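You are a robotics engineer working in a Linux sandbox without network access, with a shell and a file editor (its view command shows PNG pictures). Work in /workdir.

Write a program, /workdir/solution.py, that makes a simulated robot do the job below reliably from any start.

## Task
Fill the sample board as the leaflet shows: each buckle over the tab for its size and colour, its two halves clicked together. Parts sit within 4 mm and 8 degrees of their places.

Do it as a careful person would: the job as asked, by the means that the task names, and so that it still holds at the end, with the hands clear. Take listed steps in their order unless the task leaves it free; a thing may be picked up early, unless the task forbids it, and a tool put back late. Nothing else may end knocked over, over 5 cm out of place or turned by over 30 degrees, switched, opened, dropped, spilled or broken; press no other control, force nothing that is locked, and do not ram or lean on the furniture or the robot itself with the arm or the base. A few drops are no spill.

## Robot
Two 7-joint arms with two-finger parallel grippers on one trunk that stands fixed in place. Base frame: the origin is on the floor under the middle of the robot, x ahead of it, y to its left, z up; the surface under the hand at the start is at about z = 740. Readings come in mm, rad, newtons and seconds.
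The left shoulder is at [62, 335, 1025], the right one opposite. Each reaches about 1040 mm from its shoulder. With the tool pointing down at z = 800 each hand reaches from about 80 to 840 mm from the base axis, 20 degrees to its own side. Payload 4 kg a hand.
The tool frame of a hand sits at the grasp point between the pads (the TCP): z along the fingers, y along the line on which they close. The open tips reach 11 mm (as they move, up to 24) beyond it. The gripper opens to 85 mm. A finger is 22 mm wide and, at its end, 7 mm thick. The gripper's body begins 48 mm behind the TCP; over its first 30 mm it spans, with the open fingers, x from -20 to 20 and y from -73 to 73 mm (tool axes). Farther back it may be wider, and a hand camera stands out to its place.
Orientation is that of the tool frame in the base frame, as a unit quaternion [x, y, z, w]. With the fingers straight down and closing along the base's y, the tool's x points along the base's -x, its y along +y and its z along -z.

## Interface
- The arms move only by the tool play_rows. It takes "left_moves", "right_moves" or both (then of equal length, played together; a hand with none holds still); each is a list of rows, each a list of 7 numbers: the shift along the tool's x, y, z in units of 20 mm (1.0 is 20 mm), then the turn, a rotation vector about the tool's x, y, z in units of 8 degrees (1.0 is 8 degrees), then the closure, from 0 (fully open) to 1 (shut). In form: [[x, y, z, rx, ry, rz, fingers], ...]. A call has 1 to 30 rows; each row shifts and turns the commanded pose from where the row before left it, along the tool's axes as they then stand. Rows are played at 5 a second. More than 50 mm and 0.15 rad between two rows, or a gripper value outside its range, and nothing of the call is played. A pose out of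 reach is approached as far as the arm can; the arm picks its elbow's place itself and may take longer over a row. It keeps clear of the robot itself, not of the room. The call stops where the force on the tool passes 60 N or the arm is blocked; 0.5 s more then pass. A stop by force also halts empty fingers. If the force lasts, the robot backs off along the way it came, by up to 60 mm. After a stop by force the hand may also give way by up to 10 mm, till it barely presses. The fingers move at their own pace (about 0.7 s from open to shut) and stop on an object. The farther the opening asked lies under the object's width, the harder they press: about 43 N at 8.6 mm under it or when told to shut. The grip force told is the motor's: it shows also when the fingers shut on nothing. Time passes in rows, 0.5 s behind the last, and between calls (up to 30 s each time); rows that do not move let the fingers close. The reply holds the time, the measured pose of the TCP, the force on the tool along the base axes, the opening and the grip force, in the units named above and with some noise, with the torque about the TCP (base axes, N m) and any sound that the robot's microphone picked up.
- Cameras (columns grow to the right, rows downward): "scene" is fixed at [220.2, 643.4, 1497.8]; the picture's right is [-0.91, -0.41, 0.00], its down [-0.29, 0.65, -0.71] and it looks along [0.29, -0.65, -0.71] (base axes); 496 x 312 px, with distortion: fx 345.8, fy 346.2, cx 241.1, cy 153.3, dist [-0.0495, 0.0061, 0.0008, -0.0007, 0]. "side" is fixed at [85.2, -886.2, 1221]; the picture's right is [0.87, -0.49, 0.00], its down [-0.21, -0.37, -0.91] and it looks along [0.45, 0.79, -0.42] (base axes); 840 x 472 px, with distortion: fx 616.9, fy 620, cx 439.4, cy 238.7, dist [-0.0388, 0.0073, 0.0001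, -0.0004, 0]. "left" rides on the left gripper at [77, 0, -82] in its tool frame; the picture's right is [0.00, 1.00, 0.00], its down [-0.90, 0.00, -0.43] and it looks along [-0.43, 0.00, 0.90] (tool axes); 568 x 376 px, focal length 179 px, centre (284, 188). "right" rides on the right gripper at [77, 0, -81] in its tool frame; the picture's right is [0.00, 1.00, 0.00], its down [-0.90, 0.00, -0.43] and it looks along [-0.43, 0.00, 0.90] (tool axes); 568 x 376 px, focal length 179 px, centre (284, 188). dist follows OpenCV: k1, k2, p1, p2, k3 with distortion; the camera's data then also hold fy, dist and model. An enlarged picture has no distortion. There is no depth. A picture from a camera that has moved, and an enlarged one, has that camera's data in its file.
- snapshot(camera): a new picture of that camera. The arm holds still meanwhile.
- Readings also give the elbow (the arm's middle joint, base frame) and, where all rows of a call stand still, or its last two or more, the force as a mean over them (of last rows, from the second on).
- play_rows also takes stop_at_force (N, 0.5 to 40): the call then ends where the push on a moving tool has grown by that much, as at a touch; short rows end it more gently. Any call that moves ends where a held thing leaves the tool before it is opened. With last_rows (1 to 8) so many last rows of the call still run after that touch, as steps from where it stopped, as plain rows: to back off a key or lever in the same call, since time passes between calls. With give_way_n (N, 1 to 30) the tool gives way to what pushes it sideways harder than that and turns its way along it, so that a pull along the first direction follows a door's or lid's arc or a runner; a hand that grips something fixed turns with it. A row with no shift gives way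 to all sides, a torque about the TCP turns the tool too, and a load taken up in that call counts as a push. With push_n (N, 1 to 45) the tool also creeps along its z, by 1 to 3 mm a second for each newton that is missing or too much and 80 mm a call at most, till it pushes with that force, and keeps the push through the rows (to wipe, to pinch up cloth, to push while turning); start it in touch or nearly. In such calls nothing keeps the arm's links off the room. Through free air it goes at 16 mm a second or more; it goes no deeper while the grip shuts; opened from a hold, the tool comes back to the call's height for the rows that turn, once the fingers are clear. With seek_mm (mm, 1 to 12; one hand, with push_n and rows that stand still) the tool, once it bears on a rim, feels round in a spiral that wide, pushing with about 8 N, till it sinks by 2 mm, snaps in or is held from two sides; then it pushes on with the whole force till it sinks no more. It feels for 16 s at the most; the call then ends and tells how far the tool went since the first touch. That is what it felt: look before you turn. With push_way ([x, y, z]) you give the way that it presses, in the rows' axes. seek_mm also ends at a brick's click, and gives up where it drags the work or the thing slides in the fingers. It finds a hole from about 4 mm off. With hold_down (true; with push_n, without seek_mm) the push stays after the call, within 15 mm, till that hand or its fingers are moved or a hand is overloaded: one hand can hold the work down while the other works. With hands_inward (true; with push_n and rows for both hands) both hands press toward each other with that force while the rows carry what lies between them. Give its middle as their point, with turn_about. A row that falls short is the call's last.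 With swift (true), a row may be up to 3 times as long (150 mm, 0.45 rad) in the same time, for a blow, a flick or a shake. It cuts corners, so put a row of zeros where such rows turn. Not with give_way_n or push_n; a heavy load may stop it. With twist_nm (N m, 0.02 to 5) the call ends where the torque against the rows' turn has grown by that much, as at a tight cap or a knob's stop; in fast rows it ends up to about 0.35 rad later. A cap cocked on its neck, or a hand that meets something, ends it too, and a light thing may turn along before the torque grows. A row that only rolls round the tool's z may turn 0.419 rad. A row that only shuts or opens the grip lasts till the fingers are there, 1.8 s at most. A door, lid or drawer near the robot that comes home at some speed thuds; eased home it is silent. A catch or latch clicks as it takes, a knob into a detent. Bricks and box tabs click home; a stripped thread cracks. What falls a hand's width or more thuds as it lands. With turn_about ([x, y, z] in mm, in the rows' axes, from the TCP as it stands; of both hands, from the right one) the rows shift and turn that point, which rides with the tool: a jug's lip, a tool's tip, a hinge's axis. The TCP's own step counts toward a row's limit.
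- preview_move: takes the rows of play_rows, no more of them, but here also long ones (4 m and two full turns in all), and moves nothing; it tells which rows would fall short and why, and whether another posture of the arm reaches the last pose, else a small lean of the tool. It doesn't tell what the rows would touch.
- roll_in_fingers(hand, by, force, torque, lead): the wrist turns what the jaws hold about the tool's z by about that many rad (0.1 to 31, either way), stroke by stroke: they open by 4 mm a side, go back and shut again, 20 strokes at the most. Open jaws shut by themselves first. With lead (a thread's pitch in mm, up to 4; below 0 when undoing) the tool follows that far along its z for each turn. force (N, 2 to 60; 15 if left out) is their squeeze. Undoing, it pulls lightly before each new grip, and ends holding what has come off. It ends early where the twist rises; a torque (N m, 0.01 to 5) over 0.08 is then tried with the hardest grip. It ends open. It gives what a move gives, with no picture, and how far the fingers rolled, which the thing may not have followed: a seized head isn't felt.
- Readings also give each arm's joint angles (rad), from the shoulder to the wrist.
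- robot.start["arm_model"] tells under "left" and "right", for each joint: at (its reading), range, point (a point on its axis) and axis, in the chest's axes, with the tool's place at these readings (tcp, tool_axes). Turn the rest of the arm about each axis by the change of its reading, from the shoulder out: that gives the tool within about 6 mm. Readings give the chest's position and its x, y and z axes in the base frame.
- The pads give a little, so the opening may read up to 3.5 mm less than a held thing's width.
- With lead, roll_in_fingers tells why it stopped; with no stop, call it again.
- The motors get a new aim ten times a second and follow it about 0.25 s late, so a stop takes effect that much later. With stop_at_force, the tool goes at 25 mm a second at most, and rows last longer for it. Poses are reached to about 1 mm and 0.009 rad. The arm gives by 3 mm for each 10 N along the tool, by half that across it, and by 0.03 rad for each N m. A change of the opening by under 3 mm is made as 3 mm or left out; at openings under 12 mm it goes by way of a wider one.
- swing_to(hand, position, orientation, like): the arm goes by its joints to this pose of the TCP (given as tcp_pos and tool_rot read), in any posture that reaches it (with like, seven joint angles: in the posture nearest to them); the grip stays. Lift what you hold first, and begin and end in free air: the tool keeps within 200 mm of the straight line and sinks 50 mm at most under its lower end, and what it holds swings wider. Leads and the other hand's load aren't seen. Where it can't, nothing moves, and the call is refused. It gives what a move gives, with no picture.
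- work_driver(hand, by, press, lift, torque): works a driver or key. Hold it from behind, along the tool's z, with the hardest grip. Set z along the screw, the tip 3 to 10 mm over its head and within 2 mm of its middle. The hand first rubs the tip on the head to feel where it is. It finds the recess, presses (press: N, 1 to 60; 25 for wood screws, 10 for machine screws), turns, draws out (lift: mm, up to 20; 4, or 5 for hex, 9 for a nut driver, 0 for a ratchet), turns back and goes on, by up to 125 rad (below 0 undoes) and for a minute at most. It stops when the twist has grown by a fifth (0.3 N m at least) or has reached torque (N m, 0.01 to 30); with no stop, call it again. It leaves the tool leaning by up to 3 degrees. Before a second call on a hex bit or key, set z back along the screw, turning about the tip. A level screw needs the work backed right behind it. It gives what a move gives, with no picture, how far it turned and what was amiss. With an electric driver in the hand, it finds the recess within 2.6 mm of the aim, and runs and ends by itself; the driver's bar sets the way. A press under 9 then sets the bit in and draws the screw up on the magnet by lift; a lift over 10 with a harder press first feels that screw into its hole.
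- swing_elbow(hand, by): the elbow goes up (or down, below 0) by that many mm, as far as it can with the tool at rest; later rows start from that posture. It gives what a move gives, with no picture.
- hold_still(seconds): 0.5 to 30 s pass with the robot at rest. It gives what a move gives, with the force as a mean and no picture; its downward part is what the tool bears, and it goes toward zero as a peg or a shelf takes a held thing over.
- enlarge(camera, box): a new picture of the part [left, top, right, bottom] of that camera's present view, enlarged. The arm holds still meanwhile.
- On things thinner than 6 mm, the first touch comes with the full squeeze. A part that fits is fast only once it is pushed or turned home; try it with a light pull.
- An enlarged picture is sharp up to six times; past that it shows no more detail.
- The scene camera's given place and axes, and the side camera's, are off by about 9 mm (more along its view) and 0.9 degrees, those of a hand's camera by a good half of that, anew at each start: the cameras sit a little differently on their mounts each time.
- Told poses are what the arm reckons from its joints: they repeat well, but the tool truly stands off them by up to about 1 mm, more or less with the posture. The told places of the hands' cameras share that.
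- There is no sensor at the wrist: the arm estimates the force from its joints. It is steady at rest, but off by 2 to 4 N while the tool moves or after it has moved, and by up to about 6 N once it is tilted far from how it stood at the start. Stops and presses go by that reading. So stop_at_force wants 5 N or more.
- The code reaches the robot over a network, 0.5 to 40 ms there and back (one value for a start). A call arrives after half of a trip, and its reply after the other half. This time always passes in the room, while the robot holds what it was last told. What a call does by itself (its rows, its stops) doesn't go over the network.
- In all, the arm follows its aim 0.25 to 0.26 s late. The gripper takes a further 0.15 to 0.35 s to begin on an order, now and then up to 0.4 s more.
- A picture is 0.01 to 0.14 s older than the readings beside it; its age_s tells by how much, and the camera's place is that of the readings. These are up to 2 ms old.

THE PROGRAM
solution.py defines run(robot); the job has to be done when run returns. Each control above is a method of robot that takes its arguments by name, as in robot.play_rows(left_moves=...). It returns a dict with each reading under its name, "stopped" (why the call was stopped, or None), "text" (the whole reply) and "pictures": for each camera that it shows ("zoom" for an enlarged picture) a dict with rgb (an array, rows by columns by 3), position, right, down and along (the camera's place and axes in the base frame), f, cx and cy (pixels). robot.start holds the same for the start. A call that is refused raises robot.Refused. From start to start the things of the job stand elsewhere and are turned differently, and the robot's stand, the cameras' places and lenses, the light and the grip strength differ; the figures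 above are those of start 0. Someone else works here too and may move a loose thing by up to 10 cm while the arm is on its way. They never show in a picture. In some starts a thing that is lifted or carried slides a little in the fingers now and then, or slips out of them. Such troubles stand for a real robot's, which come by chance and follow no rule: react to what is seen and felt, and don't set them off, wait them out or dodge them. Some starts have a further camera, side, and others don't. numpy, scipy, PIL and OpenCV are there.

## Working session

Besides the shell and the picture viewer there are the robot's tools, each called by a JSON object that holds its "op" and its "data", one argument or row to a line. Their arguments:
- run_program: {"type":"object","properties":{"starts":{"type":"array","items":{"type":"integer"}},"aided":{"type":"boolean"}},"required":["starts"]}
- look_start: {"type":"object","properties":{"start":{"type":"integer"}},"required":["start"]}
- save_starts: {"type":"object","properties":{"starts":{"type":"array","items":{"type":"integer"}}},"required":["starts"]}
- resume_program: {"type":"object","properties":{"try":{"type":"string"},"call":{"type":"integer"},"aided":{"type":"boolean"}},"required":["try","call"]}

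Start 0 reads:
time_s: 0.0
left_tcp_pos: [456.3, 57.6, 1004.8]
left_tool_rot: [-0.001, 1.0, 0.0, 0.0]
left_wrist_force: [0.0, 0.0, 0.0]
left_wrist_torque: [0.0, 0.0, 0.0]
left_opening: 85.3
left_grip_force: 0.2
left_joint angles: [0.346, 0.476, -0.403, 1.41, 0.187, 1.292, 2.381]
left_elbow: [241.2, 270.9, 1400.0]
right_tcp_pos: [445.3, -311.5, 1073.7]
right_tool_rot: [0.0, 1.0, 0.0, 0.0]
right_wrist_force: [0.0, 0.0, 0.0]
right_wrist_torque: [0.0, 0.0, 0.0]
right_opening: 85.3
right_grip_force: 0.1
right_joint angles: [-0.857, 0.588, -1.531, 1.539, 0.588, 1.574, 2.478]
right_elbow: [201.0, -510.0, 1378.1]
chest position: [-0.1, 0.1, 1024.8]
chest axes: [[1.0, 0.0004, 0.0], [-0.0004, 1.0, 0.0], [0.0, 0.0, 1.0]]
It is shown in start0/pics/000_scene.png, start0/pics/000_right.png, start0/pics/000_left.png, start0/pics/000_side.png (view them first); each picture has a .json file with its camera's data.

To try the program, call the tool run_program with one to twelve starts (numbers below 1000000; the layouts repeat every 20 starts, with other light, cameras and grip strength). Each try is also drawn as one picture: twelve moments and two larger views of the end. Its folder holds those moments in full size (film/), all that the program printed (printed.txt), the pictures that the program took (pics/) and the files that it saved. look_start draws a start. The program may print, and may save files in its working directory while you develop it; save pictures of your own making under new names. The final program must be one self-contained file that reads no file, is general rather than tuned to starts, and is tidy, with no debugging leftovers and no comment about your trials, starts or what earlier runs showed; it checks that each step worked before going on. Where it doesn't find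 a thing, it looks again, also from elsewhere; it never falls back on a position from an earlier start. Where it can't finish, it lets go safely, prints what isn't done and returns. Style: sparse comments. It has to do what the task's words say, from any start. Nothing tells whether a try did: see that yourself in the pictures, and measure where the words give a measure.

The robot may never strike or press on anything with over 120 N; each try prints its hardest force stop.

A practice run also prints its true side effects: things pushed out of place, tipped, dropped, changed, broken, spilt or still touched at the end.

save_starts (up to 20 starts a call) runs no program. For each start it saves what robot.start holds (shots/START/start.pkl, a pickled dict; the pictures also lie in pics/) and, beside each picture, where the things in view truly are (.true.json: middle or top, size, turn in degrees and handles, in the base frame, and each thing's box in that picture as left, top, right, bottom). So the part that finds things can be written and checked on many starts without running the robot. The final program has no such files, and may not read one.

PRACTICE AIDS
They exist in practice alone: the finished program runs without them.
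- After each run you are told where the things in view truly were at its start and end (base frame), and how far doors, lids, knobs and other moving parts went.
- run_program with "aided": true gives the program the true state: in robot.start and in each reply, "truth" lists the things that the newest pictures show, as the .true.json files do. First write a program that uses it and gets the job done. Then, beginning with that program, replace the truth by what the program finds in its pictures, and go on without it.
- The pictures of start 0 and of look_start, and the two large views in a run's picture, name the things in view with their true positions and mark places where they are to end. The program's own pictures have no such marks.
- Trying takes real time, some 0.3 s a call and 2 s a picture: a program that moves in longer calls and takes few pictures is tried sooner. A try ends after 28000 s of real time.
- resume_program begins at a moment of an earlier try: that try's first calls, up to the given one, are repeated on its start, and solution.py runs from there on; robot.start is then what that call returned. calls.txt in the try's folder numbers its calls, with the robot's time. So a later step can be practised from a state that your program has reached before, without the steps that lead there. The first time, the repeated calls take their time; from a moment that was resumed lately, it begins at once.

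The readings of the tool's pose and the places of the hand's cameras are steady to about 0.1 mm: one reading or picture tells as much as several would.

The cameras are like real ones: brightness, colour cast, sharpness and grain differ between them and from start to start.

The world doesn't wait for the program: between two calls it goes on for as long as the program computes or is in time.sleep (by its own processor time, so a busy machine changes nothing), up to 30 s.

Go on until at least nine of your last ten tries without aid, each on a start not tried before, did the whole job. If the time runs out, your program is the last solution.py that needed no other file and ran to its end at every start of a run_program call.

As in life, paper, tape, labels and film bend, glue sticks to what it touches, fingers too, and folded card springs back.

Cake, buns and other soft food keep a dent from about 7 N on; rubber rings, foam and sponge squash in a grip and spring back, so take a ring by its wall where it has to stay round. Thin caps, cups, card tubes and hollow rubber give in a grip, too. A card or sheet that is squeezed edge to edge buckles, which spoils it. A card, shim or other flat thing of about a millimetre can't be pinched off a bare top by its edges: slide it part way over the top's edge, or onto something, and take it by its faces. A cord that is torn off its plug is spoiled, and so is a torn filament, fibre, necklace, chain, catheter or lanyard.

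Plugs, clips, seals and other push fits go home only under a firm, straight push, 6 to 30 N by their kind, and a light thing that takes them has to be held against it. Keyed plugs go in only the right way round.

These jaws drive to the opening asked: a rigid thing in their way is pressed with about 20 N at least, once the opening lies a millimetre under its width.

```bash
cd /workdir; ls -laR . | head -50; for f in start0/pics/*.json; do echo $f; cat $f; echo; done; nproc; free -g; python3 -c "import cv2, scipy, numpy; print(cv2.__version__, scipy.__version__, numpy.__version__)"
```

```text
.:
total 16
drwxr-xr-x  4 agent agent 4096 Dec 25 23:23 .
drwxr-xr-x 22 root  root  4096 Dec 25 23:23 ..
drwxr-xr-x  2 agent agent 4096 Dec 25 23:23 pics
drwxr-xr-x  3 agent agent 4096 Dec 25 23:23 start0

./pics:
total 8
drwxr-xr-x 2 agent agent 4096 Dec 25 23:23 .
drwxr-xr-x 4 agent agent 4096 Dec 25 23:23 ..

./start0:
total 12
drwxr-xr-x 3 agent agent 4096 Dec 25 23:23 .
drwxr-xr-x 4 agent agent 4096 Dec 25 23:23 ..
drwxr-xr-x 2 agent agent 4096 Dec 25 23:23 pics

./start0/pics:
total 1388
drwxr-xr-x 2 agent agent   4096 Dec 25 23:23 .
drwxr-xr-x 3 agent agent   4096 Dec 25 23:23 ..
-rw-r--r-- 1 agent agent    190 Jan  1  1970 000_left.json
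-rw-r--r-- 1 agent agent 347463 Jan  1  1970 000_left.png
-rw-r--r-- 1 agent agent    195 Jan  1  1970 000_right.json
-rw-r--r-- 1 agent agent 295432 Jan  1  1970 000_right.png
-rw-r--r-- 1 agent agent    273 Jan  1  1970 000_scene.json
-rw-r--r-- 1 agent agent 244529 Jan  1  1970 000_scene.png
-rw-r--r-- 1 agent agent    274 Jan  1  1970 000_side.json
-rw-r--r-- 1 agent agent 502971 Jan  1  1970 000_side.png
start0/pics/000_left.json
{"position": [379.8, 57.9, 1086.0], "right": [-0.0035, 1.0, -0.0018], "down": [0.9025, 0.0039, 0.4306], "along": [0.4306, -0.0, -0.9025], "f": 179.0, "cx": 284.0, "cy": 188.0, "age_s": 0.03}
start0/pics/000_right.json
{"position": [369.2, -312.1, 1155.4], "right": [-0.0026, 1.0, -0.0001], "down": [0.9021, 0.0023, 0.4314], "along": [0.4314, 0.0011, -0.9021], "f": 179.0, "cx": 284.0, "cy": 188.0, "age_s": 0.038}
start0/pics/000_scene.json
{"position": [220.2, 643.4, 1497.8], "right": [-0.914, -0.4057, 0.0], "down": [-0.287, 0.6465, -0.7068], "along": [0.2868, -0.646, -0.7074], "f": 345.8, "cx": 241.1, "cy": 153.3, "fy": 346.2, "dist": [-0.0495, 0.0061, 0.0008, -0.0007, 0], "model": "radial", "age_s": 0.034}
start0/pics/000_side.json
{"position": [85.2, -886.2, 1221.0], "right": [0.871, -0.4913, 0.0], "down": [-0.2072, -0.3673, -0.9067], "along": [0.4454, 0.7898, -0.4217], "f": 616.9, "cx": 439.4, "cy": 238.7, "fy": 620.0, "dist": [-0.0388, 0.0073, 0.0001, -0.0004, 0], "model": "radial", "age_s": 0.025}
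2
               total        used        free      shared  buff/cache   available
Mem:               3           0           3           0           0           3
Swap:              0           0           0
4.12.0 1.16.1 2.3.5
```

View /workdir/start0/pics/000_scene.png

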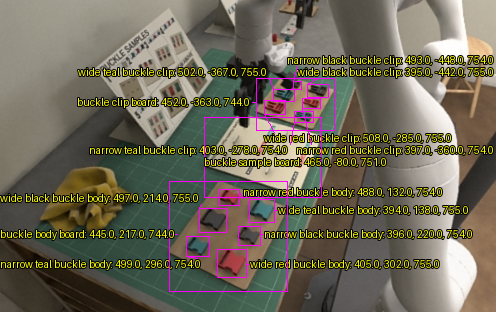

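View /workdir/start0/pics/000_right.png

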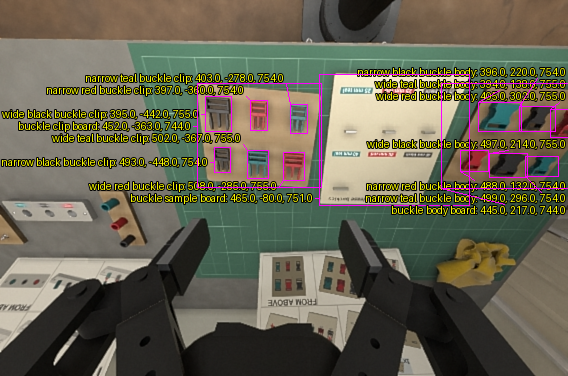

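View /workdir/start0/pics/000_left.png

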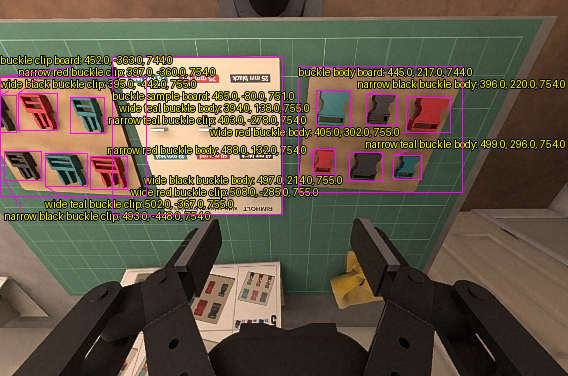

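View /workdir/start0/pics/000_side.png

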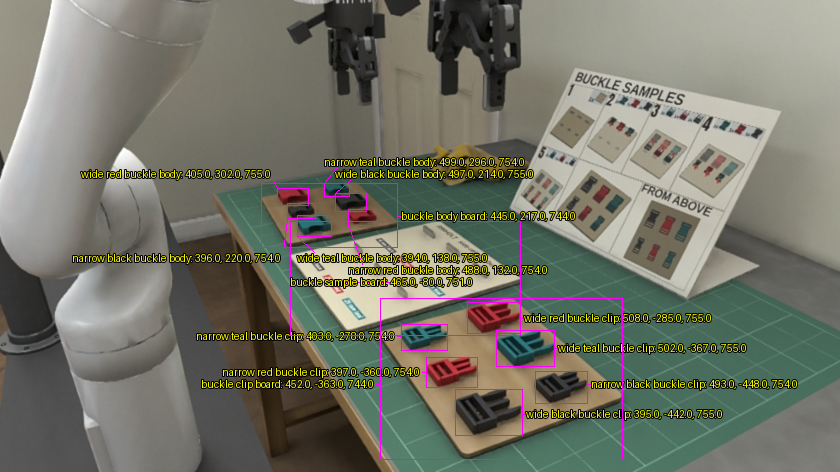

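{"op": "save_starts", "data": {
  "starts": [0,1,2,3,4,5,6,7,8,9,10,11,12,13,14,15,16,17,18,19]
}}

```text
shots/0: start.pkl, pics/000_scene.true.json, pics/000_right.true.json, pics/000_left.true.json, pics/000_side.true.json
shots/1: start.pkl, pics/000_scene.true.json, pics/000_right.true.json, pics/000_left.true.json, pics/000_side.true.json
shots/2: start.pkl, pics/000_scene.true.json, pics/000_right.true.json, pics/000_left.true.json, pics/000_side.true.json
shots/3: start.pkl, pics/000_scene.true.json, pics/000_right.true.json, pics/000_left.true.json, pics/000_side.true.json
shots/4: start.pkl, pics/000_scene.true.json, pics/000_right.true.json, pics/000_left.true.json, pics/000_side.true.json
shots/5: start.pkl, pics/000_scene.true.json, pics/000_right.true.json, pics/000_left.true.json, pics/000_side.true.json
shots/6: start.pkl, pics/000_scene.true.json, pics/000_right.true.json, pics/000_left.true.json, pics/000_side.true.json
shots/7: start.pkl, pics/000_scene.true.json, pics/000_right.true.json, pics/000_left.true.json, pics/000_side.true.json
shots/8: start.pkl, pics/000_scene.true.json, pics/000_right.true.json, pics/000_left.true.json, pics/000_side.true.json
shots/9: start.pkl, pics/000_scene.true.json, pics/000_right.true.json, pics/000_left.true.json, pics/000_side.true.json
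shots/10: start.pkl, pics/000_scene.true.json, pics/000_right.true.json, pics/000_left.true.json, pics/000_side.true.json
shots/11: start.pkl, pics/000_scene.true.json, pics/000_right.true.json, pics/000_left.true.json, pics/000_side.true.json
shots/12: start.pkl, pics/000_scene.true.json, pics/000_right.true.json, pics/000_left.true.json, pics/000_side.true.json
shots/13: start.pkl, pics/000_scene.true.json, pics/000_right.true.json, pics/000_left.true.json, pics/000_side.true.json
shots/14: start.pkl, pics/000_scene.true.json, pics/000_right.true.json, pics/000_left.true.json, pics/000_side.true.json
shots/15: start.pkl, pics/000_scene.true.json, pics/000_right.true.json, pics/000_left.true.json, pics/000_side.true.json
shots/16: start.pkl, pics/000_scene.true.json, pics/000_right.true.json, pics/000_left.true.json, pics/000_side.true.json
shots/17: start.pkl, pics/000_scene.true.json, pics/000_right.true.json, pics/000_left.true.json, pics/000_side.true.json
shots/18: start.pkl, pics/000_scene.true.json, pics/000_right.true.json, pics/000_left.true.json, pics/000_side.true.json
shots/19: start.pkl, pics/000_scene.true.json, pics/000_right.true.json, pics/000_left.true.json, pics/000_side.true.json
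```

```bash
cd /workdir; ls -la shots/0 shots/0/pics; cat shots/0/pics/000_left.true.json; python3 -c "
import pickle
d=pickle.load(open('shots/0/start.pkl','rb'))
for k,v in d.items():
    if k=='pictures':
        for c,p in v.items(): print(c,{a:(b if a!='rgb' else b.shape) for a,b in p.items()})
    else: print(k,v)
"
```

```text
shots/0:
total 2884
drwxr-xr-x  3 agent agent    4096 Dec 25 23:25 .
drwxr-xr-x 22 agent agent    4096 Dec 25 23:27 ..
drwxr-xr-x  2 agent agent    4096 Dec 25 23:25 pics
-rw-r--r--  1 agent agent 2940372 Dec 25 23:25 start.pkl

shots/0/pics:
total 1348
drwxr-xr-x 2 agent agent   4096 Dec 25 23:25 .
drwxr-xr-x 3 agent agent   4096 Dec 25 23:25 ..
-rw-r--r-- 1 agent agent    190 Jan  1  1970 000_left.json
-rw-r--r-- 1 agent agent 336154 Jan  1  1970 000_left.png
-rw-r--r-- 1 agent agent   2729 Jan  1  1970 000_left.true.json
-rw-r--r-- 1 agent agent    195 Jan  1  1970 000_right.json
-rw-r--r-- 1 agent agent 277795 Jan  1  1970 000_right.png
-rw-r--r-- 1 agent agent   2748 Jan  1  1970 000_right.true.json
-rw-r--r-- 1 agent agent    273 Jan  1  1970 000_scene.json
-rw-r--r-- 1 agent agent 223252 Jan  1  1970 000_scene.png
-rw-r--r-- 1 agent agent   2745 Jan  1  1970 000_scene.true.json
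-rw-r--r-- 1 agent agent    274 Jan  1  1970 000_side.json
-rw-r--r-- 1 agent agent 492990 Jan  1  1970 000_side.png
-rw-r--r-- 1 agent agent   2752 Jan  1  1970 000_side.true.json
{"time_s": 0.0, "things": [{"name": "wide black buckle body", "centre": [497.0, 214.0, 755.0], "size": [46.0, 15.0, 52.0], "yaw": -94.0, "tilt": 90, "foot_top_z": [748.0, 763.0], "box": [349, 152, 382, 181]}, {"name": "wide red buckle body", "centre": [405.0, 302.0, 755.0], "size": [46.0, 15.0, 52.0], "yaw": -94.0, "tilt": 90, "foot_top_z": [748.0, 763.0], "box": [406, 97, 450, 132]}, {"name": "wide teal buckle body", "centre": [394.0, 138.0, 755.0], "size": [46.0, 15.0, 52.0], "yaw": -94.0, "tilt": 90, "foot_top_z": [748.0, 763.0], "box": [316, 90, 350, 126]}, {"name": "narrow black buckle body", "centre": [396.0, 220.0, 754.0], "size": [33.0, 12.0, 45.0], "yaw": -94.0, "tilt": 90, "foot_top_z": [748.0, 760.0], "box": [366, 94, 396, 125]}, {"name": "narrow red buckle body", "centre": [488.0, 132.0, 754.0], "size": [33.0, 12.0, 45.0], "yaw": -94.0, "tilt": 90, "foot_top_z": [748.0, 760.0], "box": [313, 149, 335, 174]}, {"name": "narrow teal buckle body", "centre": [499.0, 296.0, 754.0], "size": [33.0, 12.0, 45.0], "yaw": -94.0, "tilt": 90, "foot_top_z": [748.0, 760.0], "box": [393, 155, 421, 179]}, {"name": "wide black buckle clip", "centre": [395.0, -442.0, 755.0], "size": [46.0, 15.0, 63.0], "yaw": -94.0, "tilt": 90, "foot_top_z": [748.0, 763.0], "box": [0, 95, 16, 132]}, {"name": "wide red buckle clip", "centre": [508.0, -285.0, 755.0], "size": [46.0, 15.0, 63.0], "yaw": -94.0, "tilt": 90, "foot_top_z": [748.0, 763.0], "box": [90, 156, 127, 189]}, {"name": "wide teal buckle clip", "centre": [502.0, -367.0, 755.0], "size": [46.0, 15.0, 63.0], "yaw": -94.0, "tilt": 90, "foot_top_z": [748.0, 763.0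], "box": [45, 153, 87, 186]}, {"name": "narrow black buckle clip", "centre": [493.0, -448.0, 754.0], "size": [33.0, 12.0, 56.0], "yaw": -94.0, "tilt": 90, "foot_top_z": [748.0, 760.0], "box": [4, 151, 41, 180]}, {"name": "narrow red buckle clip", "centre": [397.0, -360.0, 754.0], "size": [33.0, 12.0, 56.0], "yaw": -94.0, "tilt": 90, "foot_top_z": [748.0, 760.0], "box": [18, 93, 57, 130]}, {"name": "narrow teal buckle clip", "centre": [403.0, -278.0, 754.0], "size": [33.0, 12.0, 56.0], "yaw": -94.0, "tilt": 90, "foot_top_z": [748.0, 760.0], "box": [70, 97, 104, 133]}, {"name": "buckle sample board", "centre": [465.0, -80.0, 751.0], "size": [260.0, 290.0, 22.0], "yaw": -90.0, "tilt": 0, "foot_top_z": [740.0, 762.0], "box": [112, 57, 282, 214]}, {"name": "buckle body board", "centre": [445.0, 217.0, 744.0], "size": [250.0, 210.0, 8.0], "yaw": -94.0, "tilt": 0, "foot_top_z": [740.0, 748.0], "box": [298, 66, 462, 192]}, {"name": "buckle clip board", "centre": [452.0, -363.0, 744.0], "size": [250.0, 210.0, 8.0], "yaw": -94.0, "tilt": 0, "foot_top_z": [740.0, 748.0], "box": [0, 77, 146, 196]}]}stopped None
text time_s: 0.0
left_tcp_pos: [456.3, 57.6, 1004.8]
left_tool_rot: [-0.001, 1.0, 0.0, 0.0]
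left_wrist_force: [0.0, 0.0, 0.0]
left_wrist_torque: [0.0, 0.0, 0.0]
left_opening: 85.3
left_grip_force: 0.2
left_joint angles: [0.346, 0.476, -0.403, 1.41, 0.187, 1.292, 2.381]
left_elbow: [241.2, 270.9, 1400.0]
right_tcp_pos: [445.3, -311.5, 1073.7]
right_tool_rot: [0.0, 1.0, 0.0, 0.0]
right_wrist_force: [0.0, 0.0, 0.0]
right_wrist_torque: [0.0, 0.0, 0.0]
right_opening: 85.3
right_grip_force: 0.1
right_joint angles: [-0.857, 0.588, -1.531, 1.539, 0.588, 1.574, 2.478]
right_elbow: [201.0, -510.0, 1378.1]
chest position: [-0.1, 0.1, 1024.8]
chest axes: [[1.0, 0.0004, 0.0], [-0.0004, 1.0, 0.0], [0.0, 0.0, 1.0]]
time_s 0.0
left_tcp_pos [456.3, 57.6, 1004.8]
left_tool_rot [-0.001, 1.0, 0.0, 0.0]
left_wrist_force [0.0, 0.0, 0.0]
left_wrist_torque [0.0, 0.0, 0.0]
left_opening 85.3
left_grip_force 0.2
left_joint angles [0.346, 0.476, -0.403, 1.41, 0.187, 1.292, 2.381]
left_elbow [241.2, 270.9, 1400.0]
right_tcp_pos [445.3, -311.5, 1073.7]
right_tool_rot [0.0, 1.0, 0.0, 0.0]
right_wrist_force [0.0, 0.0, 0.0]
right_wrist_torque [0.0, 0.0, 0.0]
right_opening 85.3
right_grip_force 0.1
right_joint angles [-0.857, 0.588, -1.531, 1.539, 0.588, 1.574, 2.478]
right_elbow [201.0, -510.0, 1378.1]
chest position [-0.1, 0.1, 1024.8]
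chest axes [[1.0, 0.0004, 0.0], [-0.0004, 1.0, 0.0], [0.0, 0.0, 1.0]]
scene {'position': array([ 220.2,  643.4, 1497.8]), 'right': array([-0.914 , -0.4057,  0.    ]), 'down': array([-0.287 ,  0.6465, -0.7068]), 'along': array([ 0.2868, -0.646 , -0.7074]), 'f': 345.8, 'cx': 241.1, 'cy': 153.3, 'fy': 346.2, 'dist': array([-0.0495,  0.0061,  0.0008, -0.0007,  0.    ]), 'model': 'radial', 'age_s': 0.034, 'rgb': (312, 496, 3)}
right {'position': array([ 369.2, -312.1, 1155.4]), 'right': array([-2.6e-03,  1.0e+00, -1.0e-04]), 'down': array([0.9021, 0.0023, 0.4314]), 'along': array([ 0.4314,  0.0011, -0.9021]), 'f': 179.0, 'cx': 284.0, 'cy': 188.0, 'age_s': 0.038, 'rgb': (376, 568, 3)}
left {'position': array([ 379.8,   57.9, 1086. ]), 'right': array([-0.0035,  1.    , -0.0018]), 'down': array([0.9025, 0.0039, 0.4306]), 'along': array([ 0.4306, -0.    , -0.9025]), 'f': 179.0, 'cx': 284.0, 'cy': 188.0, 'age_s': 0.03, 'rgb': (376, 568, 3)}
side {'position': array([  85.2, -886.2, 1221. ]), 'right': array([ 0.871 , -0.4913,  0.    ]), 'down': array([-0.2072, -0.3673, -0.9067]), 'along': array([ 0.4454,  0.7898, -0.4217]), 'f': 616.9, 'cx': 439.4, 'cy': 238.7, 'fy': 620.0, 'dist': array([-0.0388,  0.0073,  0.0001, -0.0004,  0.    ]), 'model': 'radial', 'age_s': 0.025, 'rgb': (472, 840, 3)}
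arm_model {'left': {'at': [0.34592, 0.47665, -0.40247, 1.41075, 0.18727, 1.29189, 2.38098], 'range': [[-3.05433, 3.05433], [-2.19911, 2.19911], [-3.05433, 3.05433], [0.03491, 2.53073], [-3.05433, 3.05433], [-2.04204, 2.04204], [-3.05433, 3.05433]], 'point': [[60.0, 330.0, -128.4], [61.8, 335.1, 0.0], [154.8, 308.3, 186.9], [241.5, 270.8, 375.0], [382.7, 128.0, 318.8], [456.4, 57.8, 289.7], [456.3, 57.5, 122.2]], 'axis': [[0.0, 0.0, -1.0], [0.339, 0.9408, 0.0], [0.4316, -0.1556, 0.8885], [0.6394, 0.7476, -0.1797], [0.697, -0.6622, -0.2751], [0.6887, 0.7251, -0.0007], [-0.0003, -0.0007, -1.0]], 'slides': [False, False, False, False, False, False, False], 'tcp': [456.2, 57.4, -19.8], 'tool_axes': [[-1.0, -0.001, 0.0003], [-0.001, 1.0, -0.0007], [-0.0003, -0.0007, -1.0]]}, 'right': {'at': [-0.85626, 0.58818, -1.53065, 1.53868, 0.58748, 1.57446, 2.47837], 'range': [[-3.05433, 3.05433], [-2.19911, 2.19911], [-3.05433, 3.05433], [0.03491, 2.53073], [-3.05433, 3.05433], [-2.04204, 2.04204], [-3.05433, 3.05433]], 'point': [[60.0, -330.0, -128.4], [55.9, -333.5, 0.0], [127.6, -425.9, 175.0], [200.8, -509.9, 353.6], [361.8, -377.4, 358.1], [445.1, -312.0, 358.5], [445.1, -311.7, 191.1]], 'axis': [[0.0, 0.0, 1.0], [0.7554, 0.6553, 0.0], [-0.3636, 0.4191, -0.832], [-0.5144, 0.6542, 0.5544], [-0.7879, -0.6158, -0.0045], [-0.6158, 0.7879, 0.0002], [-0.0006, -0.0007, 1.0]], 'slides': [False, False, False, False, False, False, False], 'tcp': [445.2, -311.6, 49.0], 'tool_axes': [[-1.0, -0.0002, -0.0006], [-0.0002, 1.0, 0.0007], [0.0006, 0.0007, -1.0]]}}
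```

```bash
cd /workdir; mkdir -p dev; cat > dev/mont.py <<'E'
import pickle, numpy as np, cv2, json, glob
for s in range(20):
    d=pickle.load(open(f'shots/{s}/start.pkl','rb'))
    th={}
    for f in glob.glob(f'shots/{s}/pics/*.true.json'):
        for t in json.load(open(f))['things']: th[t['name']]=t
    print(s, list(d['pictures']), d['left_tcp_pos'], d['right_tcp_pos'], d['chest position'])
    for n,t in th.items():
        if 'board' in n: print('   ',n,t['centre'],t['size'],t['yaw'],t['foot_top_z'])
    print('   ', len(th), sorted(set(t['yaw'] for t in th.values())), [n for n in th if 'buckle' not in n])
for cam in ['left','right','scene']:
  for k in range(0,20,10):
    ims=[]
    for s in range(k,k+10):
        d=pickle.load(open(f'shots/{s}/start.pkl','rb'))
        im=cv2.resize(d['pictures'][cam]['rgb'],(568,376)); im=np.ascontiguousarray(im)
        cv2.putText(im,str(s),(5,25),0,1,(255,255,0),2); ims.append(im)
    ims+= [ims[0]*0]*2
    cv2.imwrite(f'dev/m_{cam}_{k}.png',np.vstack([np.hstack(ims[i:i+3]) for i in range(0,12,3)])[...,::-1])
E
python3 dev/mont.py
```

```text
0 ['scene', 'right', 'left', 'side'] [456.3, 57.6, 1004.8] [445.3, -311.5, 1073.7] [-0.1, 0.1, 1024.8]
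    buckle sample board [465.0, -80.0, 751.0] [260.0, 290.0, 22.0] -90.0 [740.0, 762.0]
    buckle body board [445.0, 217.0, 744.0] [250.0, 210.0, 8.0] -94.0 [740.0, 748.0]
    buckle clip board [452.0, -363.0, 744.0] [250.0, 210.0, 8.0] -94.0 [740.0, 748.0]
    15 [-94.0, -90.0] []
1 ['scene', 'right', 'left', 'side'] [508.5, 366.7, 1018.4] [529.0, -125.8, 977.1] [0.1, -0.1, 1024.7]
    buckle clip board [530.0, -155.0, 744.0] [250.0, 210.0, 8.0] -88.0 [740.0, 748.0]
    buckle body board [553.0, 407.0, 744.0] [250.0, 210.0, 8.0] -87.0 [740.0, 748.0]
    buckle sample board [565.0, 120.0, 751.0] [260.0, 290.0, 22.0] -90.0 [740.0, 762.0]
    15 [-90.0, -88.0, -87.0] []
2 ['scene', 'right', 'left', 'side'] [517.6, 166.2, 1040.4] [429.8, -163.6, 1074.9] [0.2, 0.0, 1024.8]
    buckle body board [605.0, 303.0, 744.0] [250.0, 210.0, 8.0] -85.0 [740.0, 748.0]
    buckle sample board [615.0, 20.0, 751.0] [260.0, 290.0, 22.0] -90.0 [740.0, 762.0]
    buckle clip board [598.0, -260.0, 744.0] [250.0, 210.0, 8.0] -94.0 [740.0, 748.0]
    15 [-94.0, -90.0, -85.0] []
3 ['scene', 'right', 'left', 'side'] [498.0, 217.4, 1051.8] [529.7, -122.3, 997.5] [-0.1, 0.0, 1024.8]
    buckle clip board [433.0, -211.0, 744.0] [250.0, 210.0, 8.0] -87.0 [740.0, 748.0]
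    buckle sample board [465.0, 70.0, 751.0] [260.0, 290.0, 22.0] -90.0 [740.0, 762.0]
    buckle body board [445.0, 368.0, 744.0] [250.0, 210.0, 8.0] -94.0 [740.0, 748.0]
    16 [-94.0, -90.0, -87.0, -73.0] ['leaflet']
4 ['scene', 'right', 'left', 'side'] [447.5, 310.0, 1056.0] [447.5, -104.7, 1077.4] [-0.2, 0.2, 1025.0]
    buckle body board [451.0, 404.0, 744.0] [250.0, 210.0, 8.0] -95.0 [740.0, 748.0]
    buckle clip board [444.0, -152.0, 744.0] [250.0, 210.0, 8.0] -90.0 [740.0, 748.0]
    buckle sample board [465.0, 120.0, 751.0] [260.0, 290.0, 22.0] -90.0 [740.0, 762.0]
    15 [-95.0, -90.0] []
5 ['scene', 'right', 'left', 'side'] [549.0, 303.2, 977.9] [500.2, -212.2, 1030.2] [0.1, -0.1, 1024.7]
    buckle body board [408.0, 347.0, 744.0] [250.0, 210.0, 8.0] -89.0 [740.0, 748.0]
    buckle clip board [374.0, -212.0, 744.0] [250.0, 210.0, 8.0] -90.0 [740.0, 748.0]
    buckle sample board [415.0, 70.0, 751.0] [260.0, 290.0, 22.0] -90.0 [740.0, 762.0]Traceback (most recent call last):
  File "/workdir/dev/mont.py", line 10, in <module>
    print('   ', len(th), sorted(set(t['yaw'] for t in th.values())), [n for n in th if 'buckle' not in n])
                                 ~~~^^^^^^^^^^^^^^^^^^^^^^^^^^^^^^^
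  File "/workdir/dev/mont.py", line 10, in <genexpr>
    print('   ', len(th), sorted(set(t['yaw'] for t in th.values())), [n for n in th if 'buckle' not in n])
                                     ~^^^^^^^
KeyError: 'yaw'
```

```bash
cd /workdir; sed -i "s/set(t\['yaw'\] for/set(t.get('yaw',0) for/; s/\[n for n in th if 'buckle' not in n\]/[(n,th[n]['centre'],th[n].get('size')) for n in th if 'buckle' not in n]/" dev/mont.py; python3 dev/mont.py | tail -n +16
```

```text
3 ['scene', 'right', 'left', 'side'] [498.0, 217.4, 1051.8] [529.7, -122.3, 997.5] [-0.1, 0.0, 1024.8]
    buckle clip board [433.0, -211.0, 744.0] [250.0, 210.0, 8.0] -87.0 [740.0, 748.0]
    buckle sample board [465.0, 70.0, 751.0] [260.0, 290.0, 22.0] -90.0 [740.0, 762.0]
    buckle body board [445.0, 368.0, 744.0] [250.0, 210.0, 8.0] -94.0 [740.0, 748.0]
    16 [-94.0, -90.0, -87.0, -73.0] [('leaflet', [788.0, 99.0, 873.0], [420.0, 193.0, 265.0])]
4 ['scene', 'right', 'left', 'side'] [447.5, 310.0, 1056.0] [447.5, -104.7, 1077.4] [-0.2, 0.2, 1025.0]
    buckle body board [451.0, 404.0, 744.0] [250.0, 210.0, 8.0] -95.0 [740.0, 748.0]
    buckle clip board [444.0, -152.0, 744.0] [250.0, 210.0, 8.0] -90.0 [740.0, 748.0]
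    buckle sample board [465.0, 120.0, 751.0] [260.0, 290.0, 22.0] -90.0 [740.0, 762.0]
    15 [-95.0, -90.0] []
5 ['scene', 'right', 'left', 'side'] [549.0, 303.2, 977.9] [500.2, -212.2, 1030.2] [0.1, -0.1, 1024.7]
    buckle body board [408.0, 347.0, 744.0] [250.0, 210.0, 8.0] -89.0 [740.0, 748.0]
    buckle clip board [374.0, -212.0, 744.0] [250.0, 210.0, 8.0] -90.0 [740.0, 748.0]
    buckle sample board [415.0, 70.0, 751.0] [260.0, 290.0, 22.0] -90.0 [740.0, 762.0]
    16 [-90.0, -89.0, 0] [('lining', [776.0, 438.0, 759.0], None)]
6 ['scene', 'right', 'left', 'side'] [523.6, 148.0, 1030.7] [462.6, -285.5, 1034.7] [-0.0, 0.0, 1024.9]
    buckle clip board [400.0, -311.0, 744.0] [250.0, 210.0, 8.0] -95.0 [740.0, 748.0]
    buckle body board [395.0, 255.0, 744.0] [250.0, 210.0, 8.0] -90.0 [740.0, 748.0]
    buckle sample board [415.0, -30.0, 751.0] [260.0, 290.0, 22.0] -90.0 [740.0, 762.0]
    16 [-95.0, -90.0, -80.0] [('leaflet', [708.0, -36.0, 873.0], [420.0, 193.0, 265.0])]
7 ['scene', 'right', 'left', 'side'] [485.2, 243.7, 994.7] [468.9, -274.6, 1075.0] [-0.0, 0.1, 1024.7]
    buckle body board [456.0, 300.0, 744.0] [250.0, 210.0, 8.0] -89.0 [740.0, 748.0]
    buckle clip board [464.0, -264.0, 744.0] [250.0, 210.0, 8.0] -93.0 [740.0, 748.0]
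    buckle sample board [465.0, 20.0, 751.0] [260.0, 290.0, 22.0] -90.0 [740.0, 762.0]
    16 [-93.0, -90.0, -89.0, 0] [('lining', [826.0, 388.0, 759.0], None)]
8 ['scene', 'right', 'left', 'side'] [517.1, 354.4, 1023.2] [450.5, -91.3, 1052.9] [-0.0, -0.1, 1024.8]
    buckle body board [401.0, 371.0, 744.0] [250.0, 210.0, 8.0] -90.0 [740.0, 748.0]
    buckle clip board [400.0, -213.0, 744.0] [250.0, 210.0, 8.0] -94.0 [740.0, 748.0]
    buckle sample board [415.0, 70.0, 751.0] [260.0, 290.0, 22.0] -90.0 [740.0, 762.0]
    16 [-94.0, -90.0, -84.0] [('leaflet', [718.0, 111.0, 873.0], [420.0, 193.0, 265.0])]
9 ['scene', 'right', 'left', 'side'] [493.3, 304.2, 998.3] [514.4, -174.5, 978.6] [0.1, -0.1, 1024.8]
    buckle clip board [495.0, -215.0, 744.0] [250.0, 210.0, 8.0] -90.0 [740.0, 748.0]
    buckle body board [495.0, 358.0, 744.0] [250.0, 210.0, 8.0] -92.0 [740.0, 748.0]
    buckle sample board [515.0, 70.0, 751.0] [260.0, 290.0, 22.0] -90.0 [740.0, 762.0]
    16 [-100.0, -92.0, -90.0] [('leaflet', [852.0, 37.0, 873.0], [420.0, 193.0, 265.0])]
10 ['scene', 'right', 'left', 'side'] [472.7, 267.7, 1025.9] [503.3, -205.3, 1043.0] [-0.1, 0.0, 1024.6]
    buckle body board [495.0, 355.0, 744.0] [250.0, 210.0, 8.0] -90.0 [740.0, 748.0]
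    buckle clip board [488.0, -214.0, 744.0] [250.0, 210.0, 8.0] -89.0 [740.0, 748.0]
    buckle sample board [515.0, 70.0, 751.0] [260.0, 290.0, 22.0] -90.0 [740.0, 762.0]
    16 [-95.0, -90.0, -89.0] [('leaflet', [800.0, 84.0, 873.0], [420.0, 193.0, 265.0])]
11 ['scene', 'right', 'left', 'side'] [519.0, 161.0, 1008.1] [523.6, -291.0, 1019.7] [-0.1, 0.0, 1024.8]
    buckle clip board [475.0, -308.0, 744.0] [250.0, 210.0, 8.0] -89.0 [740.0, 748.0]
    buckle body board [495.0, 255.0, 744.0] [250.0, 210.0, 8.0] -90.0 [740.0, 748.0]
    buckle sample board [515.0, -30.0, 751.0] [260.0, 290.0, 22.0] -90.0 [740.0, 762.0]
    15 [-90.0, -89.0] []
12 ['scene', 'right', 'left', 'side'] [504.5, 379.6, 1035.5] [531.8, -112.9, 977.9] [-0.0, 0.1, 1025.0]
    buckle clip board [572.0, -164.0, 744.0] [250.0, 210.0, 8.0] -89.0 [740.0, 748.0]
    buckle body board [604.0, 413.0, 744.0] [250.0, 210.0, 8.0] -96.0 [740.0, 748.0]
    buckle sample board [615.0, 120.0, 751.0] [260.0, 290.0, 22.0] -90.0 [740.0, 762.0]
    16 [-96.0, -91.0, -90.0, -89.0] [('leaflet', [918.0, 15.0, 873.0], [420.0, 193.0, 265.0])]
13 ['scene', 'right', 'left', 'side'] [467.5, 277.6, 1038.3] [531.9, -113.3, 996.0] [-0.1, 0.0, 1024.7]
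    buckle clip board [545.0, -165.0, 744.0] [250.0, 210.0, 8.0] -90.0 [740.0, 748.0]
    buckle body board [545.0, 405.0, 744.0] [250.0, 210.0, 8.0] -90.0 [740.0, 748.0]
    buckle sample board [565.0, 120.0, 751.0] [260.0, 290.0, 22.0] -90.0 [740.0, 762.0]
    15 [-90.0] []
14 ['scene', 'right', 'left', 'side'] [496.3, 221.6, 1030.4] [475.1, -263.9, 1037.3] [0.0, -0.1, 1024.8]
    buckle clip board [364.0, -262.0, 744.0] [250.0, 210.0, 8.0] -94.0 [740.0, 748.0]
    buckle body board [401.0, 310.0, 744.0] [250.0, 210.0, 8.0] -88.0 [740.0, 748.0]
    buckle sample board [415.0, 20.0, 751.0] [260.0, 290.0, 22.0] -90.0 [740.0, 762.0]
    16 [-103.0, -94.0, -90.0, -88.0] [('leaflet', [748.0, 18.0, 873.0], [420.0, 193.0, 265.0])]
15 ['scene', 'right', 'left', 'side'] [517.6, 166.9, 982.3] [409.8, -209.0, 1083.8] [-0.0, -0.1, 1024.6]
    buckle body board [557.0, 257.0, 744.0] [250.0, 210.0, 8.0] -89.0 [740.0, 748.0]
    buckle sample board [565.0, -30.0, 751.0] [260.0, 290.0, 22.0] -90.0 [740.0, 762.0]
    buckle clip board [534.0, -306.0, 744.0] [250.0, 210.0, 8.0] -93.0 [740.0, 748.0]
    15 [-93.0, -90.0, -89.0] []
16 ['scene', 'right', 'left', 'side'] [375.7, 14.2, 996.1] [510.8, -389.8, 1027.3] [-0.1, 0.1, 1024.8]
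    buckle sample board [415.0, -80.0, 751.0] [260.0, 290.0, 22.0] -90.0 [740.0, 762.0]
    buckle body board [395.0, 205.0, 744.0] [250.0, 210.0, 8.0] -90.0 [740.0, 748.0]
    buckle clip board [344.0, -362.0, 744.0] [250.0, 210.0, 8.0] -91.0 [740.0, 748.0]
    16 [-91.0, -90.0, -83.0] [('leaflet', [765.0, -179.0, 873.0], [420.0, 193.0, 265.0])]
17 ['scene', 'right', 'left', 'side'] [492.8, 230.0, 1051.9] [434.7, -150.9, 1053.3] [0.0, 0.0, 1024.8]
    buckle clip board [445.0, -215.0, 744.0] [250.0, 210.0, 8.0] -90.0 [740.0, 748.0]
    buckle body board [445.0, 347.0, 744.0] [250.0, 210.0, 8.0] -92.0 [740.0, 748.0]
    buckle sample board [465.0, 70.0, 751.0] [260.0, 290.0, 22.0] -90.0 [740.0, 762.0]
    15 [-92.0, -90.0] []
18 ['scene', 'right', 'left', 'side'] [507.0, 195.6, 1001.0] [477.8, -259.4, 1027.4] [-0.1, -0.0, 1024.8]
    buckle body board [504.0, 301.0, 744.0] [250.0, 210.0, 8.0] -86.0 [740.0, 748.0]
    buckle clip board [499.0, -258.0, 744.0] [250.0, 210.0, 8.0] -91.0 [740.0, 748.0]
    buckle sample board [515.0, 20.0, 751.0] [260.0, 290.0, 22.0] -90.0 [740.0, 762.0]
    15 [-91.0, -90.0, -86.0] []
19 ['scene', 'right', 'left', 'side'] [479.1, 256.4, 1016.9] [447.7, -103.8, 1048.2] [-0.0, 0.1, 1024.8]
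    buckle body board [494.0, 349.0, 744.0] [250.0, 210.0, 8.0] -91.0 [740.0, 748.0]
    buckle clip board [481.0, -210.0, 744.0] [250.0, 210.0, 8.0] -91.0 [740.0, 748.0]
    buckle sample board [515.0, 70.0, 751.0] [260.0, 290.0, 22.0] -90.0 [740.0, 762.0]
    16 [-91.0, -90.0, -87.0] [('leaflet', [803.0, 18.0, 873.0], [420.0, 193.0, 265.0])]
```

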